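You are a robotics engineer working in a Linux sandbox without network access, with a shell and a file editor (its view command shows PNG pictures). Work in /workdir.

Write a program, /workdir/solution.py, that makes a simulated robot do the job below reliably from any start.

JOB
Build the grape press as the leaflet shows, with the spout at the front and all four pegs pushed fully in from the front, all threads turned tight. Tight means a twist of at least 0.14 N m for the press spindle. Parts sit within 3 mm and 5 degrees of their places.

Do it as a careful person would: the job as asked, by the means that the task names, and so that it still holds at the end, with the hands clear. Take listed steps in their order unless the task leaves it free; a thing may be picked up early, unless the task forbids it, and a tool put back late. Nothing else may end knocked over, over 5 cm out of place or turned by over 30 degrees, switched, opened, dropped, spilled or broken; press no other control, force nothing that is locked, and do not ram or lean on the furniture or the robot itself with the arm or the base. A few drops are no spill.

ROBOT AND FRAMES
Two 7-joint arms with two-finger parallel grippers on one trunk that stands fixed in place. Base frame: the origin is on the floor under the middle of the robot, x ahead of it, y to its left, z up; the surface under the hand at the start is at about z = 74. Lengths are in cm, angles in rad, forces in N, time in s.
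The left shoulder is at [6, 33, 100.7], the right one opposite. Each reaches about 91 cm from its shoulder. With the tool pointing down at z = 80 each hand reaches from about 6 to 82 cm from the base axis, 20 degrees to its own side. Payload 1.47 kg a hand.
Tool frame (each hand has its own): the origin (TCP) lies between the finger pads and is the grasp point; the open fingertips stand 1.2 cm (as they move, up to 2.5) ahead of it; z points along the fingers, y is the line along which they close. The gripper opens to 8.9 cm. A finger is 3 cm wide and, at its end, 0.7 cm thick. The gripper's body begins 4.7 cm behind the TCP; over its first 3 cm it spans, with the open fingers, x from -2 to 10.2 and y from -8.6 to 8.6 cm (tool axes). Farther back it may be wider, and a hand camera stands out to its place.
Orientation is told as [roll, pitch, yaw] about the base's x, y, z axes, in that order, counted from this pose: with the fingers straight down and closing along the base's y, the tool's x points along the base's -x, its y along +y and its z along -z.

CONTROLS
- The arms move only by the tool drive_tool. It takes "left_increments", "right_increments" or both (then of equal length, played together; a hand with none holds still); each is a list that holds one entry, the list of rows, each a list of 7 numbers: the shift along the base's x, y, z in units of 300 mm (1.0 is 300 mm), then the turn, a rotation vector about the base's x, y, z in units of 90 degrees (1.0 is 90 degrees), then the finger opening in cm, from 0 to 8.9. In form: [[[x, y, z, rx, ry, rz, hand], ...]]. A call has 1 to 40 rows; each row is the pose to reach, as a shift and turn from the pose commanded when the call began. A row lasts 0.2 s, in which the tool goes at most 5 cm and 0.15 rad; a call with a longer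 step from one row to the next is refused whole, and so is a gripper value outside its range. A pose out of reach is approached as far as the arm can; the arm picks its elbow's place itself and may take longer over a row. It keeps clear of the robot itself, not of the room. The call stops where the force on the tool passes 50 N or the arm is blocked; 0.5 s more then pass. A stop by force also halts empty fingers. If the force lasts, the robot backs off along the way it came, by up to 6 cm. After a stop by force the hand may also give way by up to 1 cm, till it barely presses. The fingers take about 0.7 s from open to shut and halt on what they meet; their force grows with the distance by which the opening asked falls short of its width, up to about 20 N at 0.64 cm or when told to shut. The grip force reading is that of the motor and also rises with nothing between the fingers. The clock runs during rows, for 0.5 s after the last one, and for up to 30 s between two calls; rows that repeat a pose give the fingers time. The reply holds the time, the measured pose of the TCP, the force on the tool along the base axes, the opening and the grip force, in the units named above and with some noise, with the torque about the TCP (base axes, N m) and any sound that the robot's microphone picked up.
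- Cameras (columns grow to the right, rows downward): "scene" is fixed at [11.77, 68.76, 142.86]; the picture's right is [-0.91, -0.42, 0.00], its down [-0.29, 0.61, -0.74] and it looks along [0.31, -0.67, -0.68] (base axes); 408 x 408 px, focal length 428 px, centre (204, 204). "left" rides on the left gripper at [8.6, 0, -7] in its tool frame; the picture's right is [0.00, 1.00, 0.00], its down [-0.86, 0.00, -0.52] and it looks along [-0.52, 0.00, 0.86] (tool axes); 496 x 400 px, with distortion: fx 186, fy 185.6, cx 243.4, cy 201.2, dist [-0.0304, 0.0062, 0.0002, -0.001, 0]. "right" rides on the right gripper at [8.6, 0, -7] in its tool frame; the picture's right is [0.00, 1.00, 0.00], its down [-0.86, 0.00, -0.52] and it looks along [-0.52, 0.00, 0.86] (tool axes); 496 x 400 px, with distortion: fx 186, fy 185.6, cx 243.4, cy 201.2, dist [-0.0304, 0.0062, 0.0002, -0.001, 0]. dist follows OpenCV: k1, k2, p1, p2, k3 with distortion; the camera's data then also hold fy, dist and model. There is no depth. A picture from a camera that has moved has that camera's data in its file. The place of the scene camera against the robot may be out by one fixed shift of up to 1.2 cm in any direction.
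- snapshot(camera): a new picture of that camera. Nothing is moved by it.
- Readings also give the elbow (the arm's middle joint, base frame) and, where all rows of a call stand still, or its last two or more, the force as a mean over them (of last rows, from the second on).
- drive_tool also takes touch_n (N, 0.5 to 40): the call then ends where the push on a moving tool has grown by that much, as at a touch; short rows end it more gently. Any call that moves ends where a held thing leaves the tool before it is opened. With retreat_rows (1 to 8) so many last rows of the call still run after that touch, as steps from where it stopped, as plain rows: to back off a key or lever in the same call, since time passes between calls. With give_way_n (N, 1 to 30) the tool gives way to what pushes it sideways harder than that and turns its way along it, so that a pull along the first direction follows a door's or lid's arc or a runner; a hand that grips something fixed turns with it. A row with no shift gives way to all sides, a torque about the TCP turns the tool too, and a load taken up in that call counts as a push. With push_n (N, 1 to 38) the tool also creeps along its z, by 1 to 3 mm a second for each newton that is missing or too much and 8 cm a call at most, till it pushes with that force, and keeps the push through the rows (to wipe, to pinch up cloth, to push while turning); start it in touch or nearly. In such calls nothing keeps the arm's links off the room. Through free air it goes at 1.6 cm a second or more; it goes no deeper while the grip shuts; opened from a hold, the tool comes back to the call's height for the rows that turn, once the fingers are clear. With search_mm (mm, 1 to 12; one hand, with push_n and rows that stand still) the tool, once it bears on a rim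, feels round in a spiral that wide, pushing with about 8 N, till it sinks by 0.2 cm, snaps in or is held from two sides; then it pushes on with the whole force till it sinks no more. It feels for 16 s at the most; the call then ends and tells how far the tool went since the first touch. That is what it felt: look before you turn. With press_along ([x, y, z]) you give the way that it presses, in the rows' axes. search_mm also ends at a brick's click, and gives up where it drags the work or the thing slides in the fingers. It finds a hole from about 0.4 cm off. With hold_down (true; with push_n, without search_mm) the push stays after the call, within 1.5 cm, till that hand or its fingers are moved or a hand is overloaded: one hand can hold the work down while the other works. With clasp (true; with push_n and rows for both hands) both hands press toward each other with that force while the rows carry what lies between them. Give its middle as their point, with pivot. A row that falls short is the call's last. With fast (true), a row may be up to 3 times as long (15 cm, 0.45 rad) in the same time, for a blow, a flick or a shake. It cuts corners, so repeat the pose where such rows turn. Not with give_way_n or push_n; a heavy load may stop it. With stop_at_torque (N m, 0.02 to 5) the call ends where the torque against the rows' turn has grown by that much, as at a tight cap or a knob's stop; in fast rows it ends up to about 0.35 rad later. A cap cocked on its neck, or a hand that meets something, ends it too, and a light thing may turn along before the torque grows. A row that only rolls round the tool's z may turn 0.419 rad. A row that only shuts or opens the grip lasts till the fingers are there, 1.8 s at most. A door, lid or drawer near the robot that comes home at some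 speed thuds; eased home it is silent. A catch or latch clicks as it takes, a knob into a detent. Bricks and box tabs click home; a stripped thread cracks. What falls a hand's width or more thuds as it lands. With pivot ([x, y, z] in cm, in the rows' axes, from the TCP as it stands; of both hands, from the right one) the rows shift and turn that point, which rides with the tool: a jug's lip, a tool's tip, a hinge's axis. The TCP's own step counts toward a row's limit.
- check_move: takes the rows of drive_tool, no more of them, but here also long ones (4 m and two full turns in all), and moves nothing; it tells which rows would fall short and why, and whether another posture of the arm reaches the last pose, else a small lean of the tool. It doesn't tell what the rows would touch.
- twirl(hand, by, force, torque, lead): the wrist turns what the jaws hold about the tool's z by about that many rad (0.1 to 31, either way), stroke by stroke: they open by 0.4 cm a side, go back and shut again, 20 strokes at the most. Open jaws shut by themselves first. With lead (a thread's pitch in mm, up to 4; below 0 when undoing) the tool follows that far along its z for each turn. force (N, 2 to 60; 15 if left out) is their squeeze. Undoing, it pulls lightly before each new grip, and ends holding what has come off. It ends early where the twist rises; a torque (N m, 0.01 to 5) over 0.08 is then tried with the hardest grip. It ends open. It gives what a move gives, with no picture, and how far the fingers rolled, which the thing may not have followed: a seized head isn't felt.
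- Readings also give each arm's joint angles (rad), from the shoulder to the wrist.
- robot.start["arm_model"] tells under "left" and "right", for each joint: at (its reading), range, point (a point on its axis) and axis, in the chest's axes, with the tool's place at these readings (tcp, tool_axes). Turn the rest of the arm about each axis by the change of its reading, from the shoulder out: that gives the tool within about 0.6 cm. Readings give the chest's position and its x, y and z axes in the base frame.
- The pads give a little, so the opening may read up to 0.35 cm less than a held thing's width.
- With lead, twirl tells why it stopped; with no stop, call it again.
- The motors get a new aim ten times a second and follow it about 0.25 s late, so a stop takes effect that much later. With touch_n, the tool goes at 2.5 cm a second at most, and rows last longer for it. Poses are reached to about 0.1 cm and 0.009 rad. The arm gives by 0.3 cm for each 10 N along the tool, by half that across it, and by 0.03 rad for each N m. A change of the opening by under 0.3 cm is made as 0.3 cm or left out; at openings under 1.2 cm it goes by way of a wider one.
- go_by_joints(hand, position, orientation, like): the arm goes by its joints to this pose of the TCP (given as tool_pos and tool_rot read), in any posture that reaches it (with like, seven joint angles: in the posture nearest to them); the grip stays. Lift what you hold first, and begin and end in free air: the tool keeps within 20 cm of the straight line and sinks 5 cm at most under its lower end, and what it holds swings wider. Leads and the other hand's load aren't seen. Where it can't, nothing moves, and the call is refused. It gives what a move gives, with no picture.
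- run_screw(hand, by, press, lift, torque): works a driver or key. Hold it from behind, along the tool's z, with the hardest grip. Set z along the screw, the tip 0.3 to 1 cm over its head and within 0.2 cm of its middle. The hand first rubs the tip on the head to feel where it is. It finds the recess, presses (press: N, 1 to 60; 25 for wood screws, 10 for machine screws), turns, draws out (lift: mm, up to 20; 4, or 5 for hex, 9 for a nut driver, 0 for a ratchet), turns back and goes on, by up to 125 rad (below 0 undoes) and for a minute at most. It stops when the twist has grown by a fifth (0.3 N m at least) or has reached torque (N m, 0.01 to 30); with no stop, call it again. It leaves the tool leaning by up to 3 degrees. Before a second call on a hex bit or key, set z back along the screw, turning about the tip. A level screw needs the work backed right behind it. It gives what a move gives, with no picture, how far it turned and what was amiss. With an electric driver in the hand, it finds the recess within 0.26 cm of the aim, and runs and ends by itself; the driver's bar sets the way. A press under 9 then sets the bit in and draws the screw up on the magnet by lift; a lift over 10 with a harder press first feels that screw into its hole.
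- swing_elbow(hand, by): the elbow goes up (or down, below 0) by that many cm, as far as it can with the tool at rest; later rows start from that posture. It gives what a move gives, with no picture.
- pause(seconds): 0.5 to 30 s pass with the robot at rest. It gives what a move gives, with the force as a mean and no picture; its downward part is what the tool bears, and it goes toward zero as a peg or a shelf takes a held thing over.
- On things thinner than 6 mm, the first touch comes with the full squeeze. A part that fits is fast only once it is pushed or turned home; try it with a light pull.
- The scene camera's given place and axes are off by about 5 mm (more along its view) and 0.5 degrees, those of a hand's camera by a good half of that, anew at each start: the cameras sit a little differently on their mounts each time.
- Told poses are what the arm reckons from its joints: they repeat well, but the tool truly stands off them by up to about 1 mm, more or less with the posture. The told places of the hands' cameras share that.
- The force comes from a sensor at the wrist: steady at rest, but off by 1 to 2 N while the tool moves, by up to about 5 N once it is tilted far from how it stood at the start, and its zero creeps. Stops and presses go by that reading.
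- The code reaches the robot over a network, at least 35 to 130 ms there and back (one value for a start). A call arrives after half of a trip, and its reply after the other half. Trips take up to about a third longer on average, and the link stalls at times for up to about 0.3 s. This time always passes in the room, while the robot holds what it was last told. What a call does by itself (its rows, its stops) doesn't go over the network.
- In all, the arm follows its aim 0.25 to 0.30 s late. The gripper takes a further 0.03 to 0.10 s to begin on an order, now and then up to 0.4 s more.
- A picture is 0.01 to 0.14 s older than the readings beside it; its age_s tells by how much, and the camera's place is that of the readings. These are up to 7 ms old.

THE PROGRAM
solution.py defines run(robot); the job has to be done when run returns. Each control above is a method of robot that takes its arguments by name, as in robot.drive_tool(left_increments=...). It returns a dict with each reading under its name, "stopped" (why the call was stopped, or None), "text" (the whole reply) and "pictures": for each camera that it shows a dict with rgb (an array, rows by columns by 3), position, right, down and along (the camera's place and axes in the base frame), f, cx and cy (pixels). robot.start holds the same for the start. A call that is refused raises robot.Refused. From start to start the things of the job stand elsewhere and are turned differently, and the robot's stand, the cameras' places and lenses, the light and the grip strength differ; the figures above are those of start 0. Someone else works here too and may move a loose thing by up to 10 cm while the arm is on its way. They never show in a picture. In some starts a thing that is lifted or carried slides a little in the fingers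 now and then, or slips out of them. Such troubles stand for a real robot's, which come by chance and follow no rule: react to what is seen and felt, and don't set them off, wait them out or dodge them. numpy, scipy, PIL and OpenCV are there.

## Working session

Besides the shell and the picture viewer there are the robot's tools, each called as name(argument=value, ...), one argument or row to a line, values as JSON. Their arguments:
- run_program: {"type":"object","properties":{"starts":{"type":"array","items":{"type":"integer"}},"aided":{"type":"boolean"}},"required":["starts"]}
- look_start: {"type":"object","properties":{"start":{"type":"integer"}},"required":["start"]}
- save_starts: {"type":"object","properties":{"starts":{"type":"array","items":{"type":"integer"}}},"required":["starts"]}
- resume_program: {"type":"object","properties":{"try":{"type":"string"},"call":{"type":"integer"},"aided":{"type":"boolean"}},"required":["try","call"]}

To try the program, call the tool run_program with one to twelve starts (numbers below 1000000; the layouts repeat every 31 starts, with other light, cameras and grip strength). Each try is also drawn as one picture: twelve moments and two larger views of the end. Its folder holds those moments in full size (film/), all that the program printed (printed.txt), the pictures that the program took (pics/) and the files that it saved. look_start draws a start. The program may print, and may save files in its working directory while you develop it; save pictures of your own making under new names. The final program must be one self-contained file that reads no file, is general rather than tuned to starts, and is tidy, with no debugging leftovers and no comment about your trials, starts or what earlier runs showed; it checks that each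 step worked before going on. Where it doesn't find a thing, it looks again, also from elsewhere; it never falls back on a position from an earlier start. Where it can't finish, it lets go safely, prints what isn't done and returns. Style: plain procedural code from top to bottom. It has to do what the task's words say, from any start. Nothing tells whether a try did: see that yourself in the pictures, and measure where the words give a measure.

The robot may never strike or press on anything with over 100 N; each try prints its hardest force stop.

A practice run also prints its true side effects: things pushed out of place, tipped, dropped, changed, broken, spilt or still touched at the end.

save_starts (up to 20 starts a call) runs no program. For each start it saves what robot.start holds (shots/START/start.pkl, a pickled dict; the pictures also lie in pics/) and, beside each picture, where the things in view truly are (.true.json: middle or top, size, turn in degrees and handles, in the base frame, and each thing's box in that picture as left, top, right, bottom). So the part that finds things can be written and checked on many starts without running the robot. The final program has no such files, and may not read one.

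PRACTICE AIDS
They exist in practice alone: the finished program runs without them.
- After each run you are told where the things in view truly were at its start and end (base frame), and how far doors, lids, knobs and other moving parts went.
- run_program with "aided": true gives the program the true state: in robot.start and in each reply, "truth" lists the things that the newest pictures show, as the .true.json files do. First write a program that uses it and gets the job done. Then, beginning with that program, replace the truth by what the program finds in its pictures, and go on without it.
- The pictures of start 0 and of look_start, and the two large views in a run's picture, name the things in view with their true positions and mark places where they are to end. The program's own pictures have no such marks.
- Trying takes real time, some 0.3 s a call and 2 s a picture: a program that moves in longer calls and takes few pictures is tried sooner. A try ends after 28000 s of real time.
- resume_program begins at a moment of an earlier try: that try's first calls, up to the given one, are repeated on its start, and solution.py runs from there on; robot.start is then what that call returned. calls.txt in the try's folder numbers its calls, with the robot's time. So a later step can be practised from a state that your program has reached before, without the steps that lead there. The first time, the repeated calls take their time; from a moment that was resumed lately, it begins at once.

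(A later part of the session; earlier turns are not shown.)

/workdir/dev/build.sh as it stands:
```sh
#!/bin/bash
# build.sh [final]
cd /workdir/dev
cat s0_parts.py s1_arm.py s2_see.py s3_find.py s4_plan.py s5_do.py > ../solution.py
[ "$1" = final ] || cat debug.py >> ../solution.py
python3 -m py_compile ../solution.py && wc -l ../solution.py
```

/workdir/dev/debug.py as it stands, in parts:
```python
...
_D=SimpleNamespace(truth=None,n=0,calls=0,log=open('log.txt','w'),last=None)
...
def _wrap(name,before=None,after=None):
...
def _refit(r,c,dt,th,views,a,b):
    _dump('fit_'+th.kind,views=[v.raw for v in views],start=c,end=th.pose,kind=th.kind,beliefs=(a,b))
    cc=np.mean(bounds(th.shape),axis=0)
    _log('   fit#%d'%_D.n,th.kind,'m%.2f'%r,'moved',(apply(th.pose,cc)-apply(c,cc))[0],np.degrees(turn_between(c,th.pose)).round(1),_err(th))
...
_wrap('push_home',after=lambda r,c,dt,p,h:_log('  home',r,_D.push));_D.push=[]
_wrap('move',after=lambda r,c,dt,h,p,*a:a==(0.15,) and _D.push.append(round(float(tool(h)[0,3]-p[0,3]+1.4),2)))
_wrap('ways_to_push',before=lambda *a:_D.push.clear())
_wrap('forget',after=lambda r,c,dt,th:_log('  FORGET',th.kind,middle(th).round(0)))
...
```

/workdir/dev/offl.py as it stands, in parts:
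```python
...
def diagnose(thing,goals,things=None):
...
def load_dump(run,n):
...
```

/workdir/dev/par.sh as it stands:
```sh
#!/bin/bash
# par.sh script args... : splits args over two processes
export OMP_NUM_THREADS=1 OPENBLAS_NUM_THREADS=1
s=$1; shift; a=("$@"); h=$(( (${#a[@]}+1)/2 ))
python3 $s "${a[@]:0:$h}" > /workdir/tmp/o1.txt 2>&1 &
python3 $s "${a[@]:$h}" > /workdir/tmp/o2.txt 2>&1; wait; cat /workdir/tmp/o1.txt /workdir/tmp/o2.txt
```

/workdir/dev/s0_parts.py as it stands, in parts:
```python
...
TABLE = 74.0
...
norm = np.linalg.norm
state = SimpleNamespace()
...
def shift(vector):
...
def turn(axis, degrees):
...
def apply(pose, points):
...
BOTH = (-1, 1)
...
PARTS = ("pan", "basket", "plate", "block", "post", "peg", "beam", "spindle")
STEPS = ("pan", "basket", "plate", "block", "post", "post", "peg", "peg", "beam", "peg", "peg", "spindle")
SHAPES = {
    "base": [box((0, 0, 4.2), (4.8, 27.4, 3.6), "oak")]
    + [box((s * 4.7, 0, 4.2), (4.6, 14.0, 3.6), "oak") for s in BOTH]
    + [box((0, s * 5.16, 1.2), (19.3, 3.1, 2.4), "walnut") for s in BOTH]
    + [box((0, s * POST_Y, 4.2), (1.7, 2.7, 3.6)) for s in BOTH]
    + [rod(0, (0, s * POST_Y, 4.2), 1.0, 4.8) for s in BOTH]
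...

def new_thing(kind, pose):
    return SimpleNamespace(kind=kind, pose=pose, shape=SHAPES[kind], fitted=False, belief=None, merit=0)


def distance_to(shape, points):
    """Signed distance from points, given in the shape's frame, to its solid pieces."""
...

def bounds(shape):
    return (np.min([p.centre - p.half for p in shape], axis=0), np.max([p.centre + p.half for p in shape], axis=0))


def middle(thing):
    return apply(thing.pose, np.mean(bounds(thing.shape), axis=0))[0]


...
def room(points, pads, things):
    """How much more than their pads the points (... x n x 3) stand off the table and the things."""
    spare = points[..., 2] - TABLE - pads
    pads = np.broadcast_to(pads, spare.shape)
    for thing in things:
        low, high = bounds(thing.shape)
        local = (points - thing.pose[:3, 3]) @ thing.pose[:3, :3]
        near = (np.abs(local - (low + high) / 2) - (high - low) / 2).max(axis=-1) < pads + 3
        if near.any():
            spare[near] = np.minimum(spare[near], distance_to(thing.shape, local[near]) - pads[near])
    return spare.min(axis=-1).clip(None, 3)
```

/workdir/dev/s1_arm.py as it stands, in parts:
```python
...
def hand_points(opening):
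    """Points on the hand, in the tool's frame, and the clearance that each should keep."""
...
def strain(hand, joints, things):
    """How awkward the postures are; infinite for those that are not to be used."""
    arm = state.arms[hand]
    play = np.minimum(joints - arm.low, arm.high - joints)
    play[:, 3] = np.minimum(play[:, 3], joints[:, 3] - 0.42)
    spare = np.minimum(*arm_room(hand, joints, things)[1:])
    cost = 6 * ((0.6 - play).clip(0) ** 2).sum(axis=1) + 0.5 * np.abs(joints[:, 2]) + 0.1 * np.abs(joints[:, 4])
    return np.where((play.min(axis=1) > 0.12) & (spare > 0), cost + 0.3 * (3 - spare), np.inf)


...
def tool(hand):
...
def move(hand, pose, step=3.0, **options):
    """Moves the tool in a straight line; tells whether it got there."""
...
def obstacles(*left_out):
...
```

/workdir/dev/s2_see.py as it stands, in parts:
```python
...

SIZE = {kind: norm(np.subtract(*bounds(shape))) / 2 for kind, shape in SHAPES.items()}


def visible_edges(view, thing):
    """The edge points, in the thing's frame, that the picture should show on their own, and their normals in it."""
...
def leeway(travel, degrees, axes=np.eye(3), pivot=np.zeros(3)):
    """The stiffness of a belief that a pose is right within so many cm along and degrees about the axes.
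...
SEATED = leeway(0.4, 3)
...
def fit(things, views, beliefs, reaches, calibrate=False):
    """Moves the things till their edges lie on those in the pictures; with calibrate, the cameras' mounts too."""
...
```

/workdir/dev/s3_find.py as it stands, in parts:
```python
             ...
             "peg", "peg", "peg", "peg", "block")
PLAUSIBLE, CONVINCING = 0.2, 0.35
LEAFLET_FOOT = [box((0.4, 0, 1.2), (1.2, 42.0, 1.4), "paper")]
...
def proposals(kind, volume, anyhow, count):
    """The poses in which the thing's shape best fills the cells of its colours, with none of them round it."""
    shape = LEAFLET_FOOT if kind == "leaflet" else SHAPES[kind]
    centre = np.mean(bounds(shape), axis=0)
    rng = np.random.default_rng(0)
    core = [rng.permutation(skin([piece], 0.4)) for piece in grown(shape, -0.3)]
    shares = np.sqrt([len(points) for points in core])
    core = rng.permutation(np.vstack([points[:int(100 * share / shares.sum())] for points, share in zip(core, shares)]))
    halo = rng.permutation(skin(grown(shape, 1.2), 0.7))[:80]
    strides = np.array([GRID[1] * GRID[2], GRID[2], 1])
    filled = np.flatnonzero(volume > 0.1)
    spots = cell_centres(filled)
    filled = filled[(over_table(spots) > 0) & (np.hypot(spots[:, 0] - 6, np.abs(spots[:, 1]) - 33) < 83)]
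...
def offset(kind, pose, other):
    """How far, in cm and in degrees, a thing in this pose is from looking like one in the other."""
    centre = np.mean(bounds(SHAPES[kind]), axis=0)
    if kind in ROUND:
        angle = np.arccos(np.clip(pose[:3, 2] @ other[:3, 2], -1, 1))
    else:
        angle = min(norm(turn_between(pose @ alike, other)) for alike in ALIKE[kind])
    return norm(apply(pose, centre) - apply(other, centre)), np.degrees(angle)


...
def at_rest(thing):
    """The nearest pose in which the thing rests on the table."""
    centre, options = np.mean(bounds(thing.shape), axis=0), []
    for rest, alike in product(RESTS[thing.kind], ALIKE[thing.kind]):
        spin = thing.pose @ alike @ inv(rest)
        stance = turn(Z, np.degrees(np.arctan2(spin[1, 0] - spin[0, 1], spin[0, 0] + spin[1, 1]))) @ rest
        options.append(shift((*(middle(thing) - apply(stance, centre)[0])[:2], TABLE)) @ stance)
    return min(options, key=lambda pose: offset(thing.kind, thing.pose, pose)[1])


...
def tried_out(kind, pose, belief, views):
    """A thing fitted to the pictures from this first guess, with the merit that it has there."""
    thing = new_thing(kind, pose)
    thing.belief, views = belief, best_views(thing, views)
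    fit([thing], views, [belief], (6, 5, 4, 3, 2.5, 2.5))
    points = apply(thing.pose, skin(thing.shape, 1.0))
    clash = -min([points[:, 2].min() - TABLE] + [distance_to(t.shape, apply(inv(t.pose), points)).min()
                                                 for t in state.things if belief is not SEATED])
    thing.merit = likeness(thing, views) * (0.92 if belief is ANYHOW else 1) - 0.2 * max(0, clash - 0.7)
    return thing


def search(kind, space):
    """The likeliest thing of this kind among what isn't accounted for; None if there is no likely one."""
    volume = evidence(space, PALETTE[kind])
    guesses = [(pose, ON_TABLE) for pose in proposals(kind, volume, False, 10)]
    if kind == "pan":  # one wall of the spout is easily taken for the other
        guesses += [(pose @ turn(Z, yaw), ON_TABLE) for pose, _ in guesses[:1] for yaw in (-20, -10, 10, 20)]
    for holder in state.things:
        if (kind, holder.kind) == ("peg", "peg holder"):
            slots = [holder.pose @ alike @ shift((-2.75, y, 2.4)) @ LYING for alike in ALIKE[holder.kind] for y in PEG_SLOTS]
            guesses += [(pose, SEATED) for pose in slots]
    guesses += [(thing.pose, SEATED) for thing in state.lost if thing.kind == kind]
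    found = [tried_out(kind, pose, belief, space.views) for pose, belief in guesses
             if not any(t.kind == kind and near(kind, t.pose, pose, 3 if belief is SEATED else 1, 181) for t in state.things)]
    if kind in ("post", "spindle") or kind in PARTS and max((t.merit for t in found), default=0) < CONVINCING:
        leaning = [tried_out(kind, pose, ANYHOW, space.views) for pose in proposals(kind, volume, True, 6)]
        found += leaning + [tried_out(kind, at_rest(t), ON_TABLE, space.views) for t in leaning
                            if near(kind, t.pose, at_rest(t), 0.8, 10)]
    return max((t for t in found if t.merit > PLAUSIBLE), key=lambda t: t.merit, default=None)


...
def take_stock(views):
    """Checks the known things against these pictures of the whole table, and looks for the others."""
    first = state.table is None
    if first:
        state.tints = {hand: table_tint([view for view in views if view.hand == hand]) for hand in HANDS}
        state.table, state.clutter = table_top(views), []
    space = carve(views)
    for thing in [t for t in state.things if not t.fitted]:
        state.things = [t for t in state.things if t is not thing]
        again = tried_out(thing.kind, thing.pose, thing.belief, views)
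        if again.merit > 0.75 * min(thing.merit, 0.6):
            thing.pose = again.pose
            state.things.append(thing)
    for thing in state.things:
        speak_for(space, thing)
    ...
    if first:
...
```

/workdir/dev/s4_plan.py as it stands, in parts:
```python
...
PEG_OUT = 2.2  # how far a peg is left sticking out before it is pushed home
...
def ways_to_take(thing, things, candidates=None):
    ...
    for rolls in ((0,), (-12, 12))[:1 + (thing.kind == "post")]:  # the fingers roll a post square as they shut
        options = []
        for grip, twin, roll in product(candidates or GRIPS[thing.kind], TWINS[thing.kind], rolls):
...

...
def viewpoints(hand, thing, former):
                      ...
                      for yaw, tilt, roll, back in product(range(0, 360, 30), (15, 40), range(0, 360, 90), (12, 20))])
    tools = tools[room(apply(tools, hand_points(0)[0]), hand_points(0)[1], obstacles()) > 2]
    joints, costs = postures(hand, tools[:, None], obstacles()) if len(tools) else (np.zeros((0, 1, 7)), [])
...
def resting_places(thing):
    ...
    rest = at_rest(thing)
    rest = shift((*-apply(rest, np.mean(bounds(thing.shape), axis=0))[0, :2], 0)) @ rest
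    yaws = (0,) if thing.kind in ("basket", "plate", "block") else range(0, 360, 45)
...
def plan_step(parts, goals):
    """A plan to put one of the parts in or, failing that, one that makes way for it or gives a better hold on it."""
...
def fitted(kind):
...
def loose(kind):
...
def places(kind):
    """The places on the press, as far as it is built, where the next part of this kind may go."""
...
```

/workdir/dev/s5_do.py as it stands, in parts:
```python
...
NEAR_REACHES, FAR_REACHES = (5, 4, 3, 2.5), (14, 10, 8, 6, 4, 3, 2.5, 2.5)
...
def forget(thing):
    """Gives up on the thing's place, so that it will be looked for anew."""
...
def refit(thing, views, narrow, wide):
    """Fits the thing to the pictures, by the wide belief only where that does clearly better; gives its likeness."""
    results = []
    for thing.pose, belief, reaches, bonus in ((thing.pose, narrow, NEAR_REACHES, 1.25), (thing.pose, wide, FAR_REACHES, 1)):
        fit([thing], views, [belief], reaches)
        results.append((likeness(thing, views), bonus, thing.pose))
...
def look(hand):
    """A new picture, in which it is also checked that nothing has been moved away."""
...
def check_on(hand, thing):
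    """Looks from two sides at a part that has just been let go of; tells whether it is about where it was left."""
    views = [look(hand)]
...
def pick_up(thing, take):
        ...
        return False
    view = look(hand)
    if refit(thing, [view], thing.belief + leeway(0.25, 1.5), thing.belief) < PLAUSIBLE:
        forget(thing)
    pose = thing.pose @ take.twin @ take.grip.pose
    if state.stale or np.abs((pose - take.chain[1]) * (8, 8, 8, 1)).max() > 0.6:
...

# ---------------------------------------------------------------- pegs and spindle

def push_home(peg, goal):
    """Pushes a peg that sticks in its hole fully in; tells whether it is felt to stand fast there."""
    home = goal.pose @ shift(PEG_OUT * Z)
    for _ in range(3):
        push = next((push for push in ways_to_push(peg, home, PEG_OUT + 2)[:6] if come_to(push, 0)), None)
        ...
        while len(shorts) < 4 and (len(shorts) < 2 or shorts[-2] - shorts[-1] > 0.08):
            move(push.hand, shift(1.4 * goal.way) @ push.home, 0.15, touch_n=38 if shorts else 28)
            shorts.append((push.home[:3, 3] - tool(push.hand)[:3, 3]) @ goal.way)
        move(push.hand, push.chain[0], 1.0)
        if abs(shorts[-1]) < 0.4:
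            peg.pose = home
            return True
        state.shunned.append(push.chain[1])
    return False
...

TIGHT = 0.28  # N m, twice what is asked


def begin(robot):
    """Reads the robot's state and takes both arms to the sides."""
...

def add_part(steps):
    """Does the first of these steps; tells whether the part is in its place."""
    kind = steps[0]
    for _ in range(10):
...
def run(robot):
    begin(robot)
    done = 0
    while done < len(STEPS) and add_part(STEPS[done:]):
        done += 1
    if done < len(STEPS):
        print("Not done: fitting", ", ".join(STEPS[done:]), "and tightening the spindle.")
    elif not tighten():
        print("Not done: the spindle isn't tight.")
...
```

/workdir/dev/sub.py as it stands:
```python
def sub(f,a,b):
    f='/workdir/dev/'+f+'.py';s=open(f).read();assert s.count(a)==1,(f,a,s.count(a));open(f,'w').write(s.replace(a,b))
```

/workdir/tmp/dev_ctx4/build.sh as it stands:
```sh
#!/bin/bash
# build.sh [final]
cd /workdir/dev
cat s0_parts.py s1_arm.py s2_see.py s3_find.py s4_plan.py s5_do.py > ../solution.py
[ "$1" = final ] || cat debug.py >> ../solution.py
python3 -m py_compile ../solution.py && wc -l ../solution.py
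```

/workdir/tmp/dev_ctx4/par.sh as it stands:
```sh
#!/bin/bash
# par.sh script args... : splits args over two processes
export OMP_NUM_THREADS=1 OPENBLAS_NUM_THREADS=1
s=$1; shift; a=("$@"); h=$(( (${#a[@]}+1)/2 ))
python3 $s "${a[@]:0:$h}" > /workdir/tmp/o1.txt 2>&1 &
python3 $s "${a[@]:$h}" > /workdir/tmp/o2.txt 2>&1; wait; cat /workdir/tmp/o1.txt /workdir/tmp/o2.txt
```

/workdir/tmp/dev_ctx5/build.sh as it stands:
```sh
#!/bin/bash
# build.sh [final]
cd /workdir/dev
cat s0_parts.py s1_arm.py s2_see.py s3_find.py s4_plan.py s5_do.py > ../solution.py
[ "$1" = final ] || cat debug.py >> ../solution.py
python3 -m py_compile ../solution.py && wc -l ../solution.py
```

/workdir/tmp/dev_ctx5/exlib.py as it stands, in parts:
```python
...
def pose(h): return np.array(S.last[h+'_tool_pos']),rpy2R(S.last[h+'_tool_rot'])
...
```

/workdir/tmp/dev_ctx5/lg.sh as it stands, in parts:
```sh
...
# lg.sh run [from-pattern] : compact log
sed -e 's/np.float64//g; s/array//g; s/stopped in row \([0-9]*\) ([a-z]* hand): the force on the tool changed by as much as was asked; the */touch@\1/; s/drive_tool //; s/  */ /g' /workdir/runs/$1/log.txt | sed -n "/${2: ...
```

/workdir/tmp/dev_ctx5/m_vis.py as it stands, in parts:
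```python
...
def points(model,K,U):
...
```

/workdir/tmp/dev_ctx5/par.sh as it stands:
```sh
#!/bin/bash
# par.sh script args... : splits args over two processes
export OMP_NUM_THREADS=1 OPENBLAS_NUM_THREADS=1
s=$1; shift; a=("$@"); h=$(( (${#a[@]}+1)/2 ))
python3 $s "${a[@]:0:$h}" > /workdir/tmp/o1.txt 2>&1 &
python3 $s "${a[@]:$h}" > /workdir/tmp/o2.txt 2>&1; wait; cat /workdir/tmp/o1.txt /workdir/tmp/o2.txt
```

```bash
cd /workdir; cat > tmp/n1.py <<'E'
exec(open('/workdir/dev/offl.py').read())
import cProfile,pstats
for a in sys.argv[1:]:
    r,n,kind=a.split(':');d,V,_=load_dump(r,int(n));print(a,[(t.kind,middle(t).round(0)) for t in loose(kind)],middle(fitted('base')[0]))
    for th in loose(kind): diagnose(th,places(kind))
    pr=cProfile.Profile();pr.enable();t=time.time();p=plan_step(loose(kind),places(kind));pr.disable();print('plan_step',bool(p),time.time()-t)
    if time.time()-t>20: pstats.Stats(pr).sort_stats('cumtime').print_stats(14)
E
dev/par.sh tmp/n1.py 024_start0:60:peg 024_start4:32:post 024_start2:79:peg | cut -c1-230 | grep -v "^$"
```

```text
024_start0:60:peg [('peg', array([81., 41., 76.])), ('peg', array([33.,  3., 75.]))] [ 50.08 -11.92  77.5 ]
    options 288 clear 0 best [(-1.93, 'dish', 'tilt 31 dir -18 cam[ 0.2  1.  -0.1]'), (-1.93, 'dish', 'tilt 31 dir -18 cam[-0.2 -1.   0.1]'), (-1.95, 'dish', 'tilt 31 dir -18 cam[ 0.2  1.  -0.1]'), (-1.95, 'dish', 'tilt 31 dir -18
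    workable 0
    options 0 clear 0 best []
    workable 0
  plan False
    options 240 clear 0 best [(-0.4, 'table', 'tilt 42 dir   6 cam[0.7 0.1 0.7]'), (-0.44, 'peg holder', 'tilt 19 dir  56 cam[-1.  -0.  -0.2]'), (-0.44, 'peg holder', 'tilt 19 dir  56 cam[1.  0.  0.2]'), (-0.62, 'peg holder', 'til
    workable 0
    options 0 clear 0 best []
    workable 0
  plan False
plan_step False 0.7001566886901855
024_start4:32:post [('post', array([81., 23., 76.]))] [49.98  2.82 77.5 ]
    options 284 clear 5 best [(0.35, 'table', 'tilt 45 dir -31 cam[ 0.6 -0.4  0.7]'), (0.13, 'leaflet', 'tilt 30 dir -31 cam[ 0.7 -0.4  0.5]'), (0.13, 'leaflet', 'tilt 30 dir -31 cam[-0.7  0.4 -0.5]'), (0.11, 'table', 'tilt 60 dir
    ik {'left': 4, 'right': 0}
    workable 4
    options 8 clear 8 best [(2.56, 'basket', 'tilt 45 dir  -0 cam[-0.7  0.  -0.7]'), (2.53, 'basket', 'tilt 45 dir 180 cam[ 0.7 -0.  -0.7]'), (2.38, 'basket', 'tilt 60 dir  -0 cam[-0.5  0.  -0.9]'), (2.38, 'basket', 'tilt 60 dir  
    ik {'left': 4}
    workable 4
  plan False
plan_step False 141.30367374420166
         19303293 function calls (19303244 primitive calls) in 141.304 seconds
   Ordered by: cumulative time
   List reduced from 219 to 14 due to restriction <14>
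   ncalls  tottime  percall  cumtime  percall filename:lineno(function)
        1    0.000    0.000  141.303  141.303 s4_plan:229(plan_step)
       40    0.103    0.003  141.071    3.527 s4_plan:177(plan_transfer)
     42/5    0.000    0.000  135.260   27.052 {built-in method builtins.next}
        2    0.000    0.000  135.225   67.613 s4_plan:241(<genexpr>)
        1    0.016    0.016  135.225  135.225 s4_plan:216(plan_aside)
    14553   32.226    0.002   99.772    0.007 s0_parts:182(room)
       84    0.050    0.001   93.789    1.117 s1_arm:218(route)
     6714    0.087    0.000   83.081    0.012 s1_arm:191(path_room)
     1930    0.004    0.000   64.986    0.034 {built-in method builtins.all}
     3620    0.016    0.000   64.983    0.018 s1_arm:237(<genexpr>)
  1344318   63.718    0.000   63.718    0.000 {method 'reduce' of 'numpy.ufunc' objects}
   289010    0.148    0.000   59.915    0.000 {method 'max' of 'numpy.ndarray' objects}
       81    0.098    0.001   45.900    0.567 s4_plan:73(workable)
024_start2:79:peg [('peg', array([79., 36., 75.]))] [ 44.95 -12.    77.5 ]
    options 240 clear 0 best [(-1.93, 'dish', 'tilt  3 dir -24 cam[ 0.9 -0.4  0.1]'), (-1.93, 'dish', 'tilt  3 dir -24 cam[-0.9  0.4 -0.1]'), (-1.95, 'dish', 'tilt  3 dir -24 cam[ 0.9 -0.4  0.1]'), (-1.95, 'dish', 'tilt  3 dir -24
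    workable 0
    options 0 clear 0 best []
    workable 0
  plan False
plan_step False 0.22583794593811035
```

```bash
cd /workdir; for r in runs/024_start*; do echo $r; grep -E "home|50 N|force" $r/log.txt | cut -c1-220 | sed 's/np.float64//g' | head -12; done; grep -h -A3 -E "touch_n.: 38" runs/024_start7/calls.txt | head -20 | cut -c1-200; head -5 runs/024_start7/calls.txt | cut -c1-300
```

```text
runs/024_start0
 495 c316    ~ drive_tool {'touch_n': 38} stopped in row 10 (right hand): the force on the tool passed its limit at 53 N (the readin [] F [[-3.1, 0.3, 0.2]]
 499 c317   home True [0.02, -0.03]
 595 c367   home True [0.02, 0.04]
 734 c440   home False [0.63, 0.68]
 951 c563   home False [0.63, 0.7]
runs/024_start1
runs/024_start2
 831 c506    ~ drive_tool {'touch_n': 38} stopped in row 9 (right hand): the force on the tool passed its limit at 52 N (the reading [] F [[-5.4, -1.8, 1.2]]
 835 c507   home True [0.18, 0.14]
 911 c547   home True [0.14, 0.17]
1130 c621   home False [0.8, 0.84]
1390 c758   home False [0.77, 0.84]
1820 c987   home False [0.75, 0.82]
runs/024_start3
runs/024_start4
runs/024_start5
 857 c510   home True [0.03, 0.08]
 949 c555   home True [0.03, 0.03]
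1180 c635   home False [0.52, 0.61, 0.68]
1692 c903   home False [0.55, 0.63]
2206 c1173   home False [0.63, 0.69]
runs/024_start6
runs/024_start7
 529 c331   home True [0.19, 0.24]
 620 c379   home True [0.17, 0.22]
 778 c463   home False [0.77, 0.85]
1206 c677   home False [0.74, 0.83, 0.88]
runs/024_start8
 723 c421   home True [0.24, 0.24]
 800 c462   home True [0.31, 0.32]
 959 c542   home False [0.88, 0.96, 0.98]
runs/024_start9
 608 c377   home True [0.1, 0.11]
 690 c416   home True [0.14, 0.16]
1 2.0 s drive_tool
2 3.4 s drive_tool
3 5.1 s go_by_joints
4 6.7 s go_by_joints
5 8.3 s go_by_joints
```

```bash
cd /workdir; python3 - <<'E'
exec(open('/workdir/dev/sub.py').read())
sub('s0_parts','''    spare = points[..., 2] - TABLE - pads
    pads = np.broadcast_to(pads, spare.shape)
    for thing in things:
        low, high = bounds(thing.shape)
        local = (points - thing.pose[:3, 3]) @ thing.pose[:3, :3]
        near = (np.abs(local - (low + high) / 2) - (high - low) / 2).max(axis=-1) < pads + 3
        if near.any():
            spare[near] = np.minimum(spare[near], distance_to(thing.shape, local[near]) - pads[near])
    return spare.min(axis=-1).clip(None, 3)
''','''    flat, pads = points.reshape(-1, 3), np.broadcast_to(pads, points.shape[:-1]).ravel()
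    spare = flat[:, 2] - TABLE - pads
    lows, highs = flat.T.copy() - (pads + 2), flat.T.copy() + (pads + 2)
    for thing in things:
        centre, half = middle(thing)[:, None], np.abs(thing.pose[:3, :3]) @ HALF[thing.kind][:, None]
        near = np.flatnonzero(((highs > centre - half) & (lows < centre + half)).all(axis=0))
        if len(near):
            local = (flat[near] - thing.pose[:3, 3]) @ thing.pose[:3, :3]
            spare[near] = np.minimum(spare[near], distance_to(thing.shape, local) - pads[near])
    return spare.reshape(points.shape[:-1]).min(axis=-1).clip(None, 2)
''')
sub('s0_parts','''def bounds(shape):
    return (np.min([p.centre - p.half for p in shape], axis=0), np.max([p.centre + p.half for p in shape], axis=0))


def middle(thing):
    return apply(thing.pose, np.mean(bounds(thing.shape), axis=0))[0]
''','''def middle(thing):
    return thing.pose[:3, :3] @ CENTRE[thing.kind] + thing.pose[:3, 3]
''')
sub('s0_parts','''

def new_thing(kind, pose):''','''LIMITS = {kind: [piece.centre + s * piece.half for piece in shape for s in BOTH] for kind, shape in SHAPES.items()}
HALF = {kind: np.ptp(limits, axis=0) / 2 for kind, limits in LIMITS.items()}
CENTRE = {kind: np.min(limits, axis=0) + HALF[kind] for kind, limits in LIMITS.items()}
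SIZE = {kind: norm(half) for kind, half in HALF.items()}


def new_thing(kind, pose):''')
sub('s2_see','''SIZE = {kind: norm(np.subtract(*bounds(shape))) / 2 for kind, shape in SHAPES.items()}


''','')
sub('s1_arm','''cost + 0.3 * (3 - spare), np.inf)''','''cost + 0.45 * (2 - spare), np.inf)''')
sub('s3_find','''    centre = np.mean(bounds(shape), axis=0)
''','''    centre = shape[0].centre if kind == "leaflet" else CENTRE[kind]
''')
sub('s3_find','''    centre = np.mean(bounds(SHAPES[kind]), axis=0)
''','')
sub('s3_find',"norm(apply(pose, centre) - apply(other, centre)), np","norm(apply(pose - other, CENTRE[kind])), np")
sub('s3_find','''    centre, options = np.mean(bounds(thing.shape), axis=0), []''','''    options = []''')
sub('s3_find',"apply(stance, centre)[0])[:2], TABLE)) @ stance)","apply(stance, CENTRE[thing.kind])[0])[:2], TABLE)) @ stance)")
sub('s4_plan',"np.mean(bounds(thing.shape), axis=0)","CENTRE[thing.kind]")
sub('debug',"np.mean(bounds(th.shape),axis=0)","CENTRE[th.kind]")
# search
sub('s3_find',"for t in state.things if belief is not SEATED])","for t in obstacles() if belief is not SEATED])")
sub('s3_find',"PLAUSIBLE, CONVINCING = 0.2, 0.35","PLAUSIBLE, LIKELY, CONVINCING = 0.2, 0.27, 0.35")
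sub('s3_find',"return max((t for t in found if t.merit > PLAUSIBLE), key=lambda t: t.merit, default=None)",
 "return max((t for t in found if t.merit > (PLAUSIBLE if t.belief is SEATED else LIKELY)), key=lambda t: t.merit, default=None)")
# doing
sub('s5_do','''    results = []
    for thing.pose, belief, reaches, bonus in ((thing.pose, narrow, NEAR_REACHES, 1.25), (thing.pose, wide, FAR_REACHES, 1)):
        fit([thing], views, [belief], reaches)''','''    starts, results = [(thing.pose, narrow, NEAR_REACHES, 1.25), (thing.pose, wide, FAR_REACHES, 1)], []
    starts += [(thing.pose @ turn(Z, yaw), wide, NEAR_REACHES, 1.1) for yaw in (-20, 20) if thing.kind == "pan"]
    for thing.pose, belief, reaches, bonus in starts:
        fit([thing], views, [belief], reaches)''')
sub('s5_do','''    """Looks from two sides at a part that has just been let go of; tells whether it is about where it was left."""''','''    """Looks from two sides at a part that the hand has just left; tells whether it is about where it should be."""''')
sub('s5_do','''    view = look(hand)
    if refit(thing, [view], thing.belief + leeway(0.25, 1.5), thing.belief) < PLAUSIBLE:
        forget(thing)
''','''    confirmed = any(lost.kind == thing.kind and near(thing.kind, lost.pose, thing.pose, 0.8, 5) for lost in state.lost)
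    least = PLAUSIBLE if confirmed else max(PLAUSIBLE, 0.6 * thing.merit)
    if refit(thing, [look(hand)], thing.belief + leeway(0.25, 1.5), thing.belief) < least:
        forget(thing)
''')
sub('s5_do','''    state.things = [t for t in state.things if t is not thing]
    state.lost, state.stale = state.lost[-2:] + [thing], True
''','''    state.things = [t for t in state.things if t is not thing]
    state.lost, state.stale = [t for t in state.lost[-3:] if t is not thing] + [thing], True
''')
sub('s5_do','''    home = goal.pose @ shift(PEG_OUT * Z)
''','''    home, give = goal.pose @ shift(PEG_OUT * Z), FRAME_GIVE if fitted("beam") else 0.1
''')
sub('s5_do','''            move(push.hand, shift(1.4 * goal.way) @ push.home, 0.15, touch_n=38 if shorts else 28)
            shorts.append((push.home[:3, 3] - tool(push.hand)[:3, 3]) @ goal.way)
        move(push.hand, push.chain[0], 1.0)
        if abs(shorts[-1]) < 0.4:
            peg.pose = home
            return True
''','''            move(push.hand, shift((give + 1.6) * goal.way) @ push.home, 0.15, touch_n=35 if shorts else 28)
            shorts.append((push.home[:3, 3] - tool(push.hand)[:3, 3]) @ goal.way + give)
        move(push.hand, push.chain[0], 1.0)
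        peg.pose = shift(-max(shorts[-1], 0) * goal.way) @ home
        if -0.5 < shorts[-1] < 0.28:
            for beam in fitted("beam"):
                check_on(push.hand, beam)
            return True
''')
sub('s5_do','''# ---------------------------------------------------------------- pegs and spindle
''','''# ---------------------------------------------------------------- pegs and spindle

FRAME_GIVE = 0.7  # how far the top of the frame rocks back in its joints under a firm push
TIGHT = 0.28  # N m, twice what is asked

''')
sub('s5_do','''TIGHT = 0.28  # N m, twice what is asked


def begin''','''def begin''')
sub('s5_do','''def add_part(steps):
    """Does the first of these steps; tells whether the part is in its place."""
''','''def steps_left():
    steps = list(STEPS)
    for thing in state.things:
        if thing.fitted and thing.kind in PARTS:
            steps.remove(thing.kind)
    return steps


def add_part(steps):
    """Does the first of these steps; tells whether the part is in its place."""
''')
sub('s5_do','''    done = 0
    while done < len(STEPS) and add_part(STEPS[done:]):
        done += 1
    if done < len(STEPS):
        print("Not done: fitting", ", ".join(STEPS[done:]), "and tightening the spindle.")
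''','''    for _ in range(2 * len(STEPS)):
        if not steps_left() or not add_part(steps_left()):
            break
    if steps_left():
        print("Not done: fitting", ", ".join(steps_left()), "and tightening the spindle.")
''')
sub('debug',"tool(h)[0,3]-p[0,3]+1.4","tool(h)[0,3]-p[0,3]+1.6")
sub('debug',"_wrap('ways_to_push',before=lambda *a:_D.push.clear())","_wrap('ways_to_push',before=lambda *a:_D.push.append('|'))\n_wrap('push_home',after=lambda *a:_D.push.clear())")
E
grep -n "bounds" dev/s[0-5]_*.py dev/offl.py dev/debug.py; time dev/par.sh dev/t2.py 0 1 4 6 7 9 12 16 18 21 25 30 | cut -c1-130
```

```text
L0 34s missing [] | bias [-0.01  0.02] mem 384 [('dish', array([86.5, 42.2])), ('jug', array([ 86.1, -65.9]))] [('clay dish', [86.
L1 37s missing [] | post* 0.60/0.1 bias [ 0.   -0.03] mem 478 [('dish', array([81.8, 52.4])), ('jug', array([ 81.6, -56.6]))] [('c
L4 37s missing [] | post 0.45/0.0 bias [-0.01  0.01] mem 481 [('dish', array([86.1, 57.3])), ('jug', array([ 86.8, -50.7]))] [('po
L6 37s missing [] | post* 0.51/0.1 post 0.37/0.0 bias [0.   0.01] mem 490 [('dish', array([85.6, 56.9])), ('jug', array([ 87. , -5
L7 37s missing [] | bias [0.01 0.01] mem 490 [('dish', array([86.6, 46.9])), ('jug', array([ 86.2, -61. ]))] [('clay dish', [86.0,
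L9 39s missing [] | post 0.42/0.0 bias [-0.02  0.02] mem 490 [('dish', array([86.5, 47.1])), ('jug', array([ 86.5, -61.8]))] [('cl
L12 34s missing [] | FLIP post* 0.68/0.2 post* 0.60/0.3 bias [0.02 0.04] mem 381 [('dish', array([91.3, 52.4])), ('jug', array([ 9
L16 36s missing [] | post* 0.52/0.1 spindle* 0.59/0.1 bias [-0.09  0.06] mem 467 [('dish', array([81.6, 47.3])), ('jug', array([ 8
L18 39s missing [] | post* 0.61/0.2 spindle 0.60/0.3 peg 0.44/0.1 bias [-0.02 -0.06] mem 535 [('dish', array([81. , 52.2])), ('jug
L21 38s missing [] | bias [0.04 0.03] mem 535 [('dish', array([81.5, 42. ])), ('jug', array([ 81.3, -66.4]))] [('clay dish', [81.0
L25 38s missing [] | post* 0.60/0.1 bias [ 0.01 -0.02] mem 535 [('dish', array([86.6, 46.9])), ('jug', array([ 86.5, -61.6]))] [('
L30 39s missing [] | FLIP post* 0.60/0.1 spindle* 0.60/0.0 bias [-0.05  0.01] mem 535 [('dish', array([81.2, 52.5])), ('jug', arra
real	3m46.082s
user	7m21.864s
sys	0m1.632s
```

```bash
cd /workdir; python3 - <<'E'
exec(open('/workdir/dev/sub.py').read())
sub('s4_plan',"hand_points(0)[1], obstacles()) > 2]","hand_points(0)[1], obstacles()) > 1.9]")
E
grep -n "room(" dev/s[1-5]*.py | cut -c1-170; time dev/par.sh dev/t5.py 4 6 12 9 16 18 | cut -c1-170
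```

```text
dev/s1_arm.py:89:def arm_room(hand, joints, things):
dev/s1_arm.py:95:    return tools, np.min([apart, own, pole], axis=0), room(points[:, 8:16], np.array([8.0] * 6 + [6.5, 5.5]), things)
dev/s1_arm.py:103:    spare = np.minimum(*arm_room(hand, joints, things)[1:])
dev/s1_arm.py:191:def path_room(hand, start, end, points, pads, things):
dev/s1_arm.py:194:    tools, inner, outer = arm_room(hand, joints, things)
dev/s1_arm.py:197:    return min(outer.min(), room(apply(tools, points), pads, things).min())
dev/s1_arm.py:203:    least = min(path_room(hand, joints, joints, *moving) - 0.2, 0.2)
dev/s1_arm.py:211:                    or path_room(hand, stops[-1], raised, *moving) < least:
dev/s1_arm.py:229:        free = {id(stops): path_room(hand, stops[-1], stops[-1], points, pads, avoided) >= CLEARANCE
dev/s1_arm.py:237:            if all(upright(hand, a, b, load) and path_room(hand, a, b, points, pads, avoided) >= CLEARANCE
dev/s1_arm.py:280:    return np.isfinite(cost[0]) and room(apply(pose, points), pads, obstacles()) > 1 and travel(hand, joints[0, 0], pose)
dev/s4_plan.py:61:def hand_room(chains, openings, things):
dev/s4_plan.py:69:            spare[clear] = np.minimum(spare[clear], room(apply(poses, points), pads, things) + share * 0.2)
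dev/s4_plan.py:82:    spare = hand_room(chains, wide, nearby)
dev/s4_plan.py:85:    spare[tight] = hand_room(chains[tight], openings[tight], nearby).clip(None, 0.1)
dev/s4_plan.py:150:    tools = tools[room(apply(tools, hand_points(0)[0]), hand_points(0)[1], obstacles()) > 1.9]
L 4 [49.98  2.99 77.5 ]
   spindle  l 5.5=1.8+1.3+1.5 tilt 10 dir-127 cam[-1.  -0.   0.1] -> tilt 90 dir   8 cam[0. 0. 1.] 0s 
L 6 [49.99  2.93 77.5 ]
   pan ASIDE post to [ 57. -51.] r 1.4=0.1+0.2+0.7 tilt 18 dir 152 cam[ 0.9  0.4 -0.2] -> tilt 15 dir -20 cam[ 0.9 -0.3  0.3] 3s 
   spindle  r 3.3=0.6+0.7+1.5 tilt  9 dir-149 cam[ 0.8  0.5 -0.1] -> tilt 75 dir -30 cam[ 0.2 -0.1  1. ] 1s 
L 12 [55.03 -2.01 77.5 ]
   BOXED spindle [58.92  8.07 78.85] ('right', array([ 51., -57.]), np.float64(0.33151033675822994)) 2s
   spindle  r 0.3=0.0+0.0+0.0 tilt  0 dir 100 cam[1.  0.2 0. ] -> tilt  0 dir-142 cam[ 0.5  0.9 -0. ] 1s 
L 9 [49.98 -6.98 77.5 ]
   spindle  l 3.0=0.2+0.7+1.5 tilt  8 dir  88 cam[-0.  -1.  -0.1] -> tilt 75 dir -30 cam[ 0.2 -0.1  1. ] 1s 
L 16 [44.92 -6.93 77.5 ]
   post  l 4.1=1.5+1.1+0.9 tilt 35 dir-100 cam[ 1.  -0.  -0.1] -> tilt 75 dir   0 cam[-0.3 -0.  -1. ] 0s 
   spindle  r 2.6=0.1+0.7+1.5 tilt  9 dir 149 cam[ 1.  -0.3 -0.1] -> tilt 75 dir -38 cam[ 0.2 -0.2  1. ] 2s 
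L 18 [44.99 -2.06 77.5 ]
   post  l 3.0=0.9+0.5+0.9 tilt 30 dir  86 cam[ 0.1 -0.9 -0.5] -> tilt 60 dir  -0 cam[ 0.5 -0.   0.9] 1s 
   spindle  r 4.1=1.5+0.7+1.5 tilt 12 dir-146 cam[ 0.2  1.  -0.1] -> tilt 75 dir 128 cam[-0.2  0.2  1. ] 1s NO ROUTE
real	1m37.909s
user	3m1.567s
sys	0m1.386s
```

```bash
cd /workdir; dev/build.sh; python3 -c "import ast;ast.parse(open('solution.py').read())"; wc -l solution.py; free -m
```

```text
1718 ../solution.py
1718 solution.py
               total        used        free      shared  buff/cache   available
Mem:            3984         352        3291          13         566        3632
Swap:              0           0           0
```

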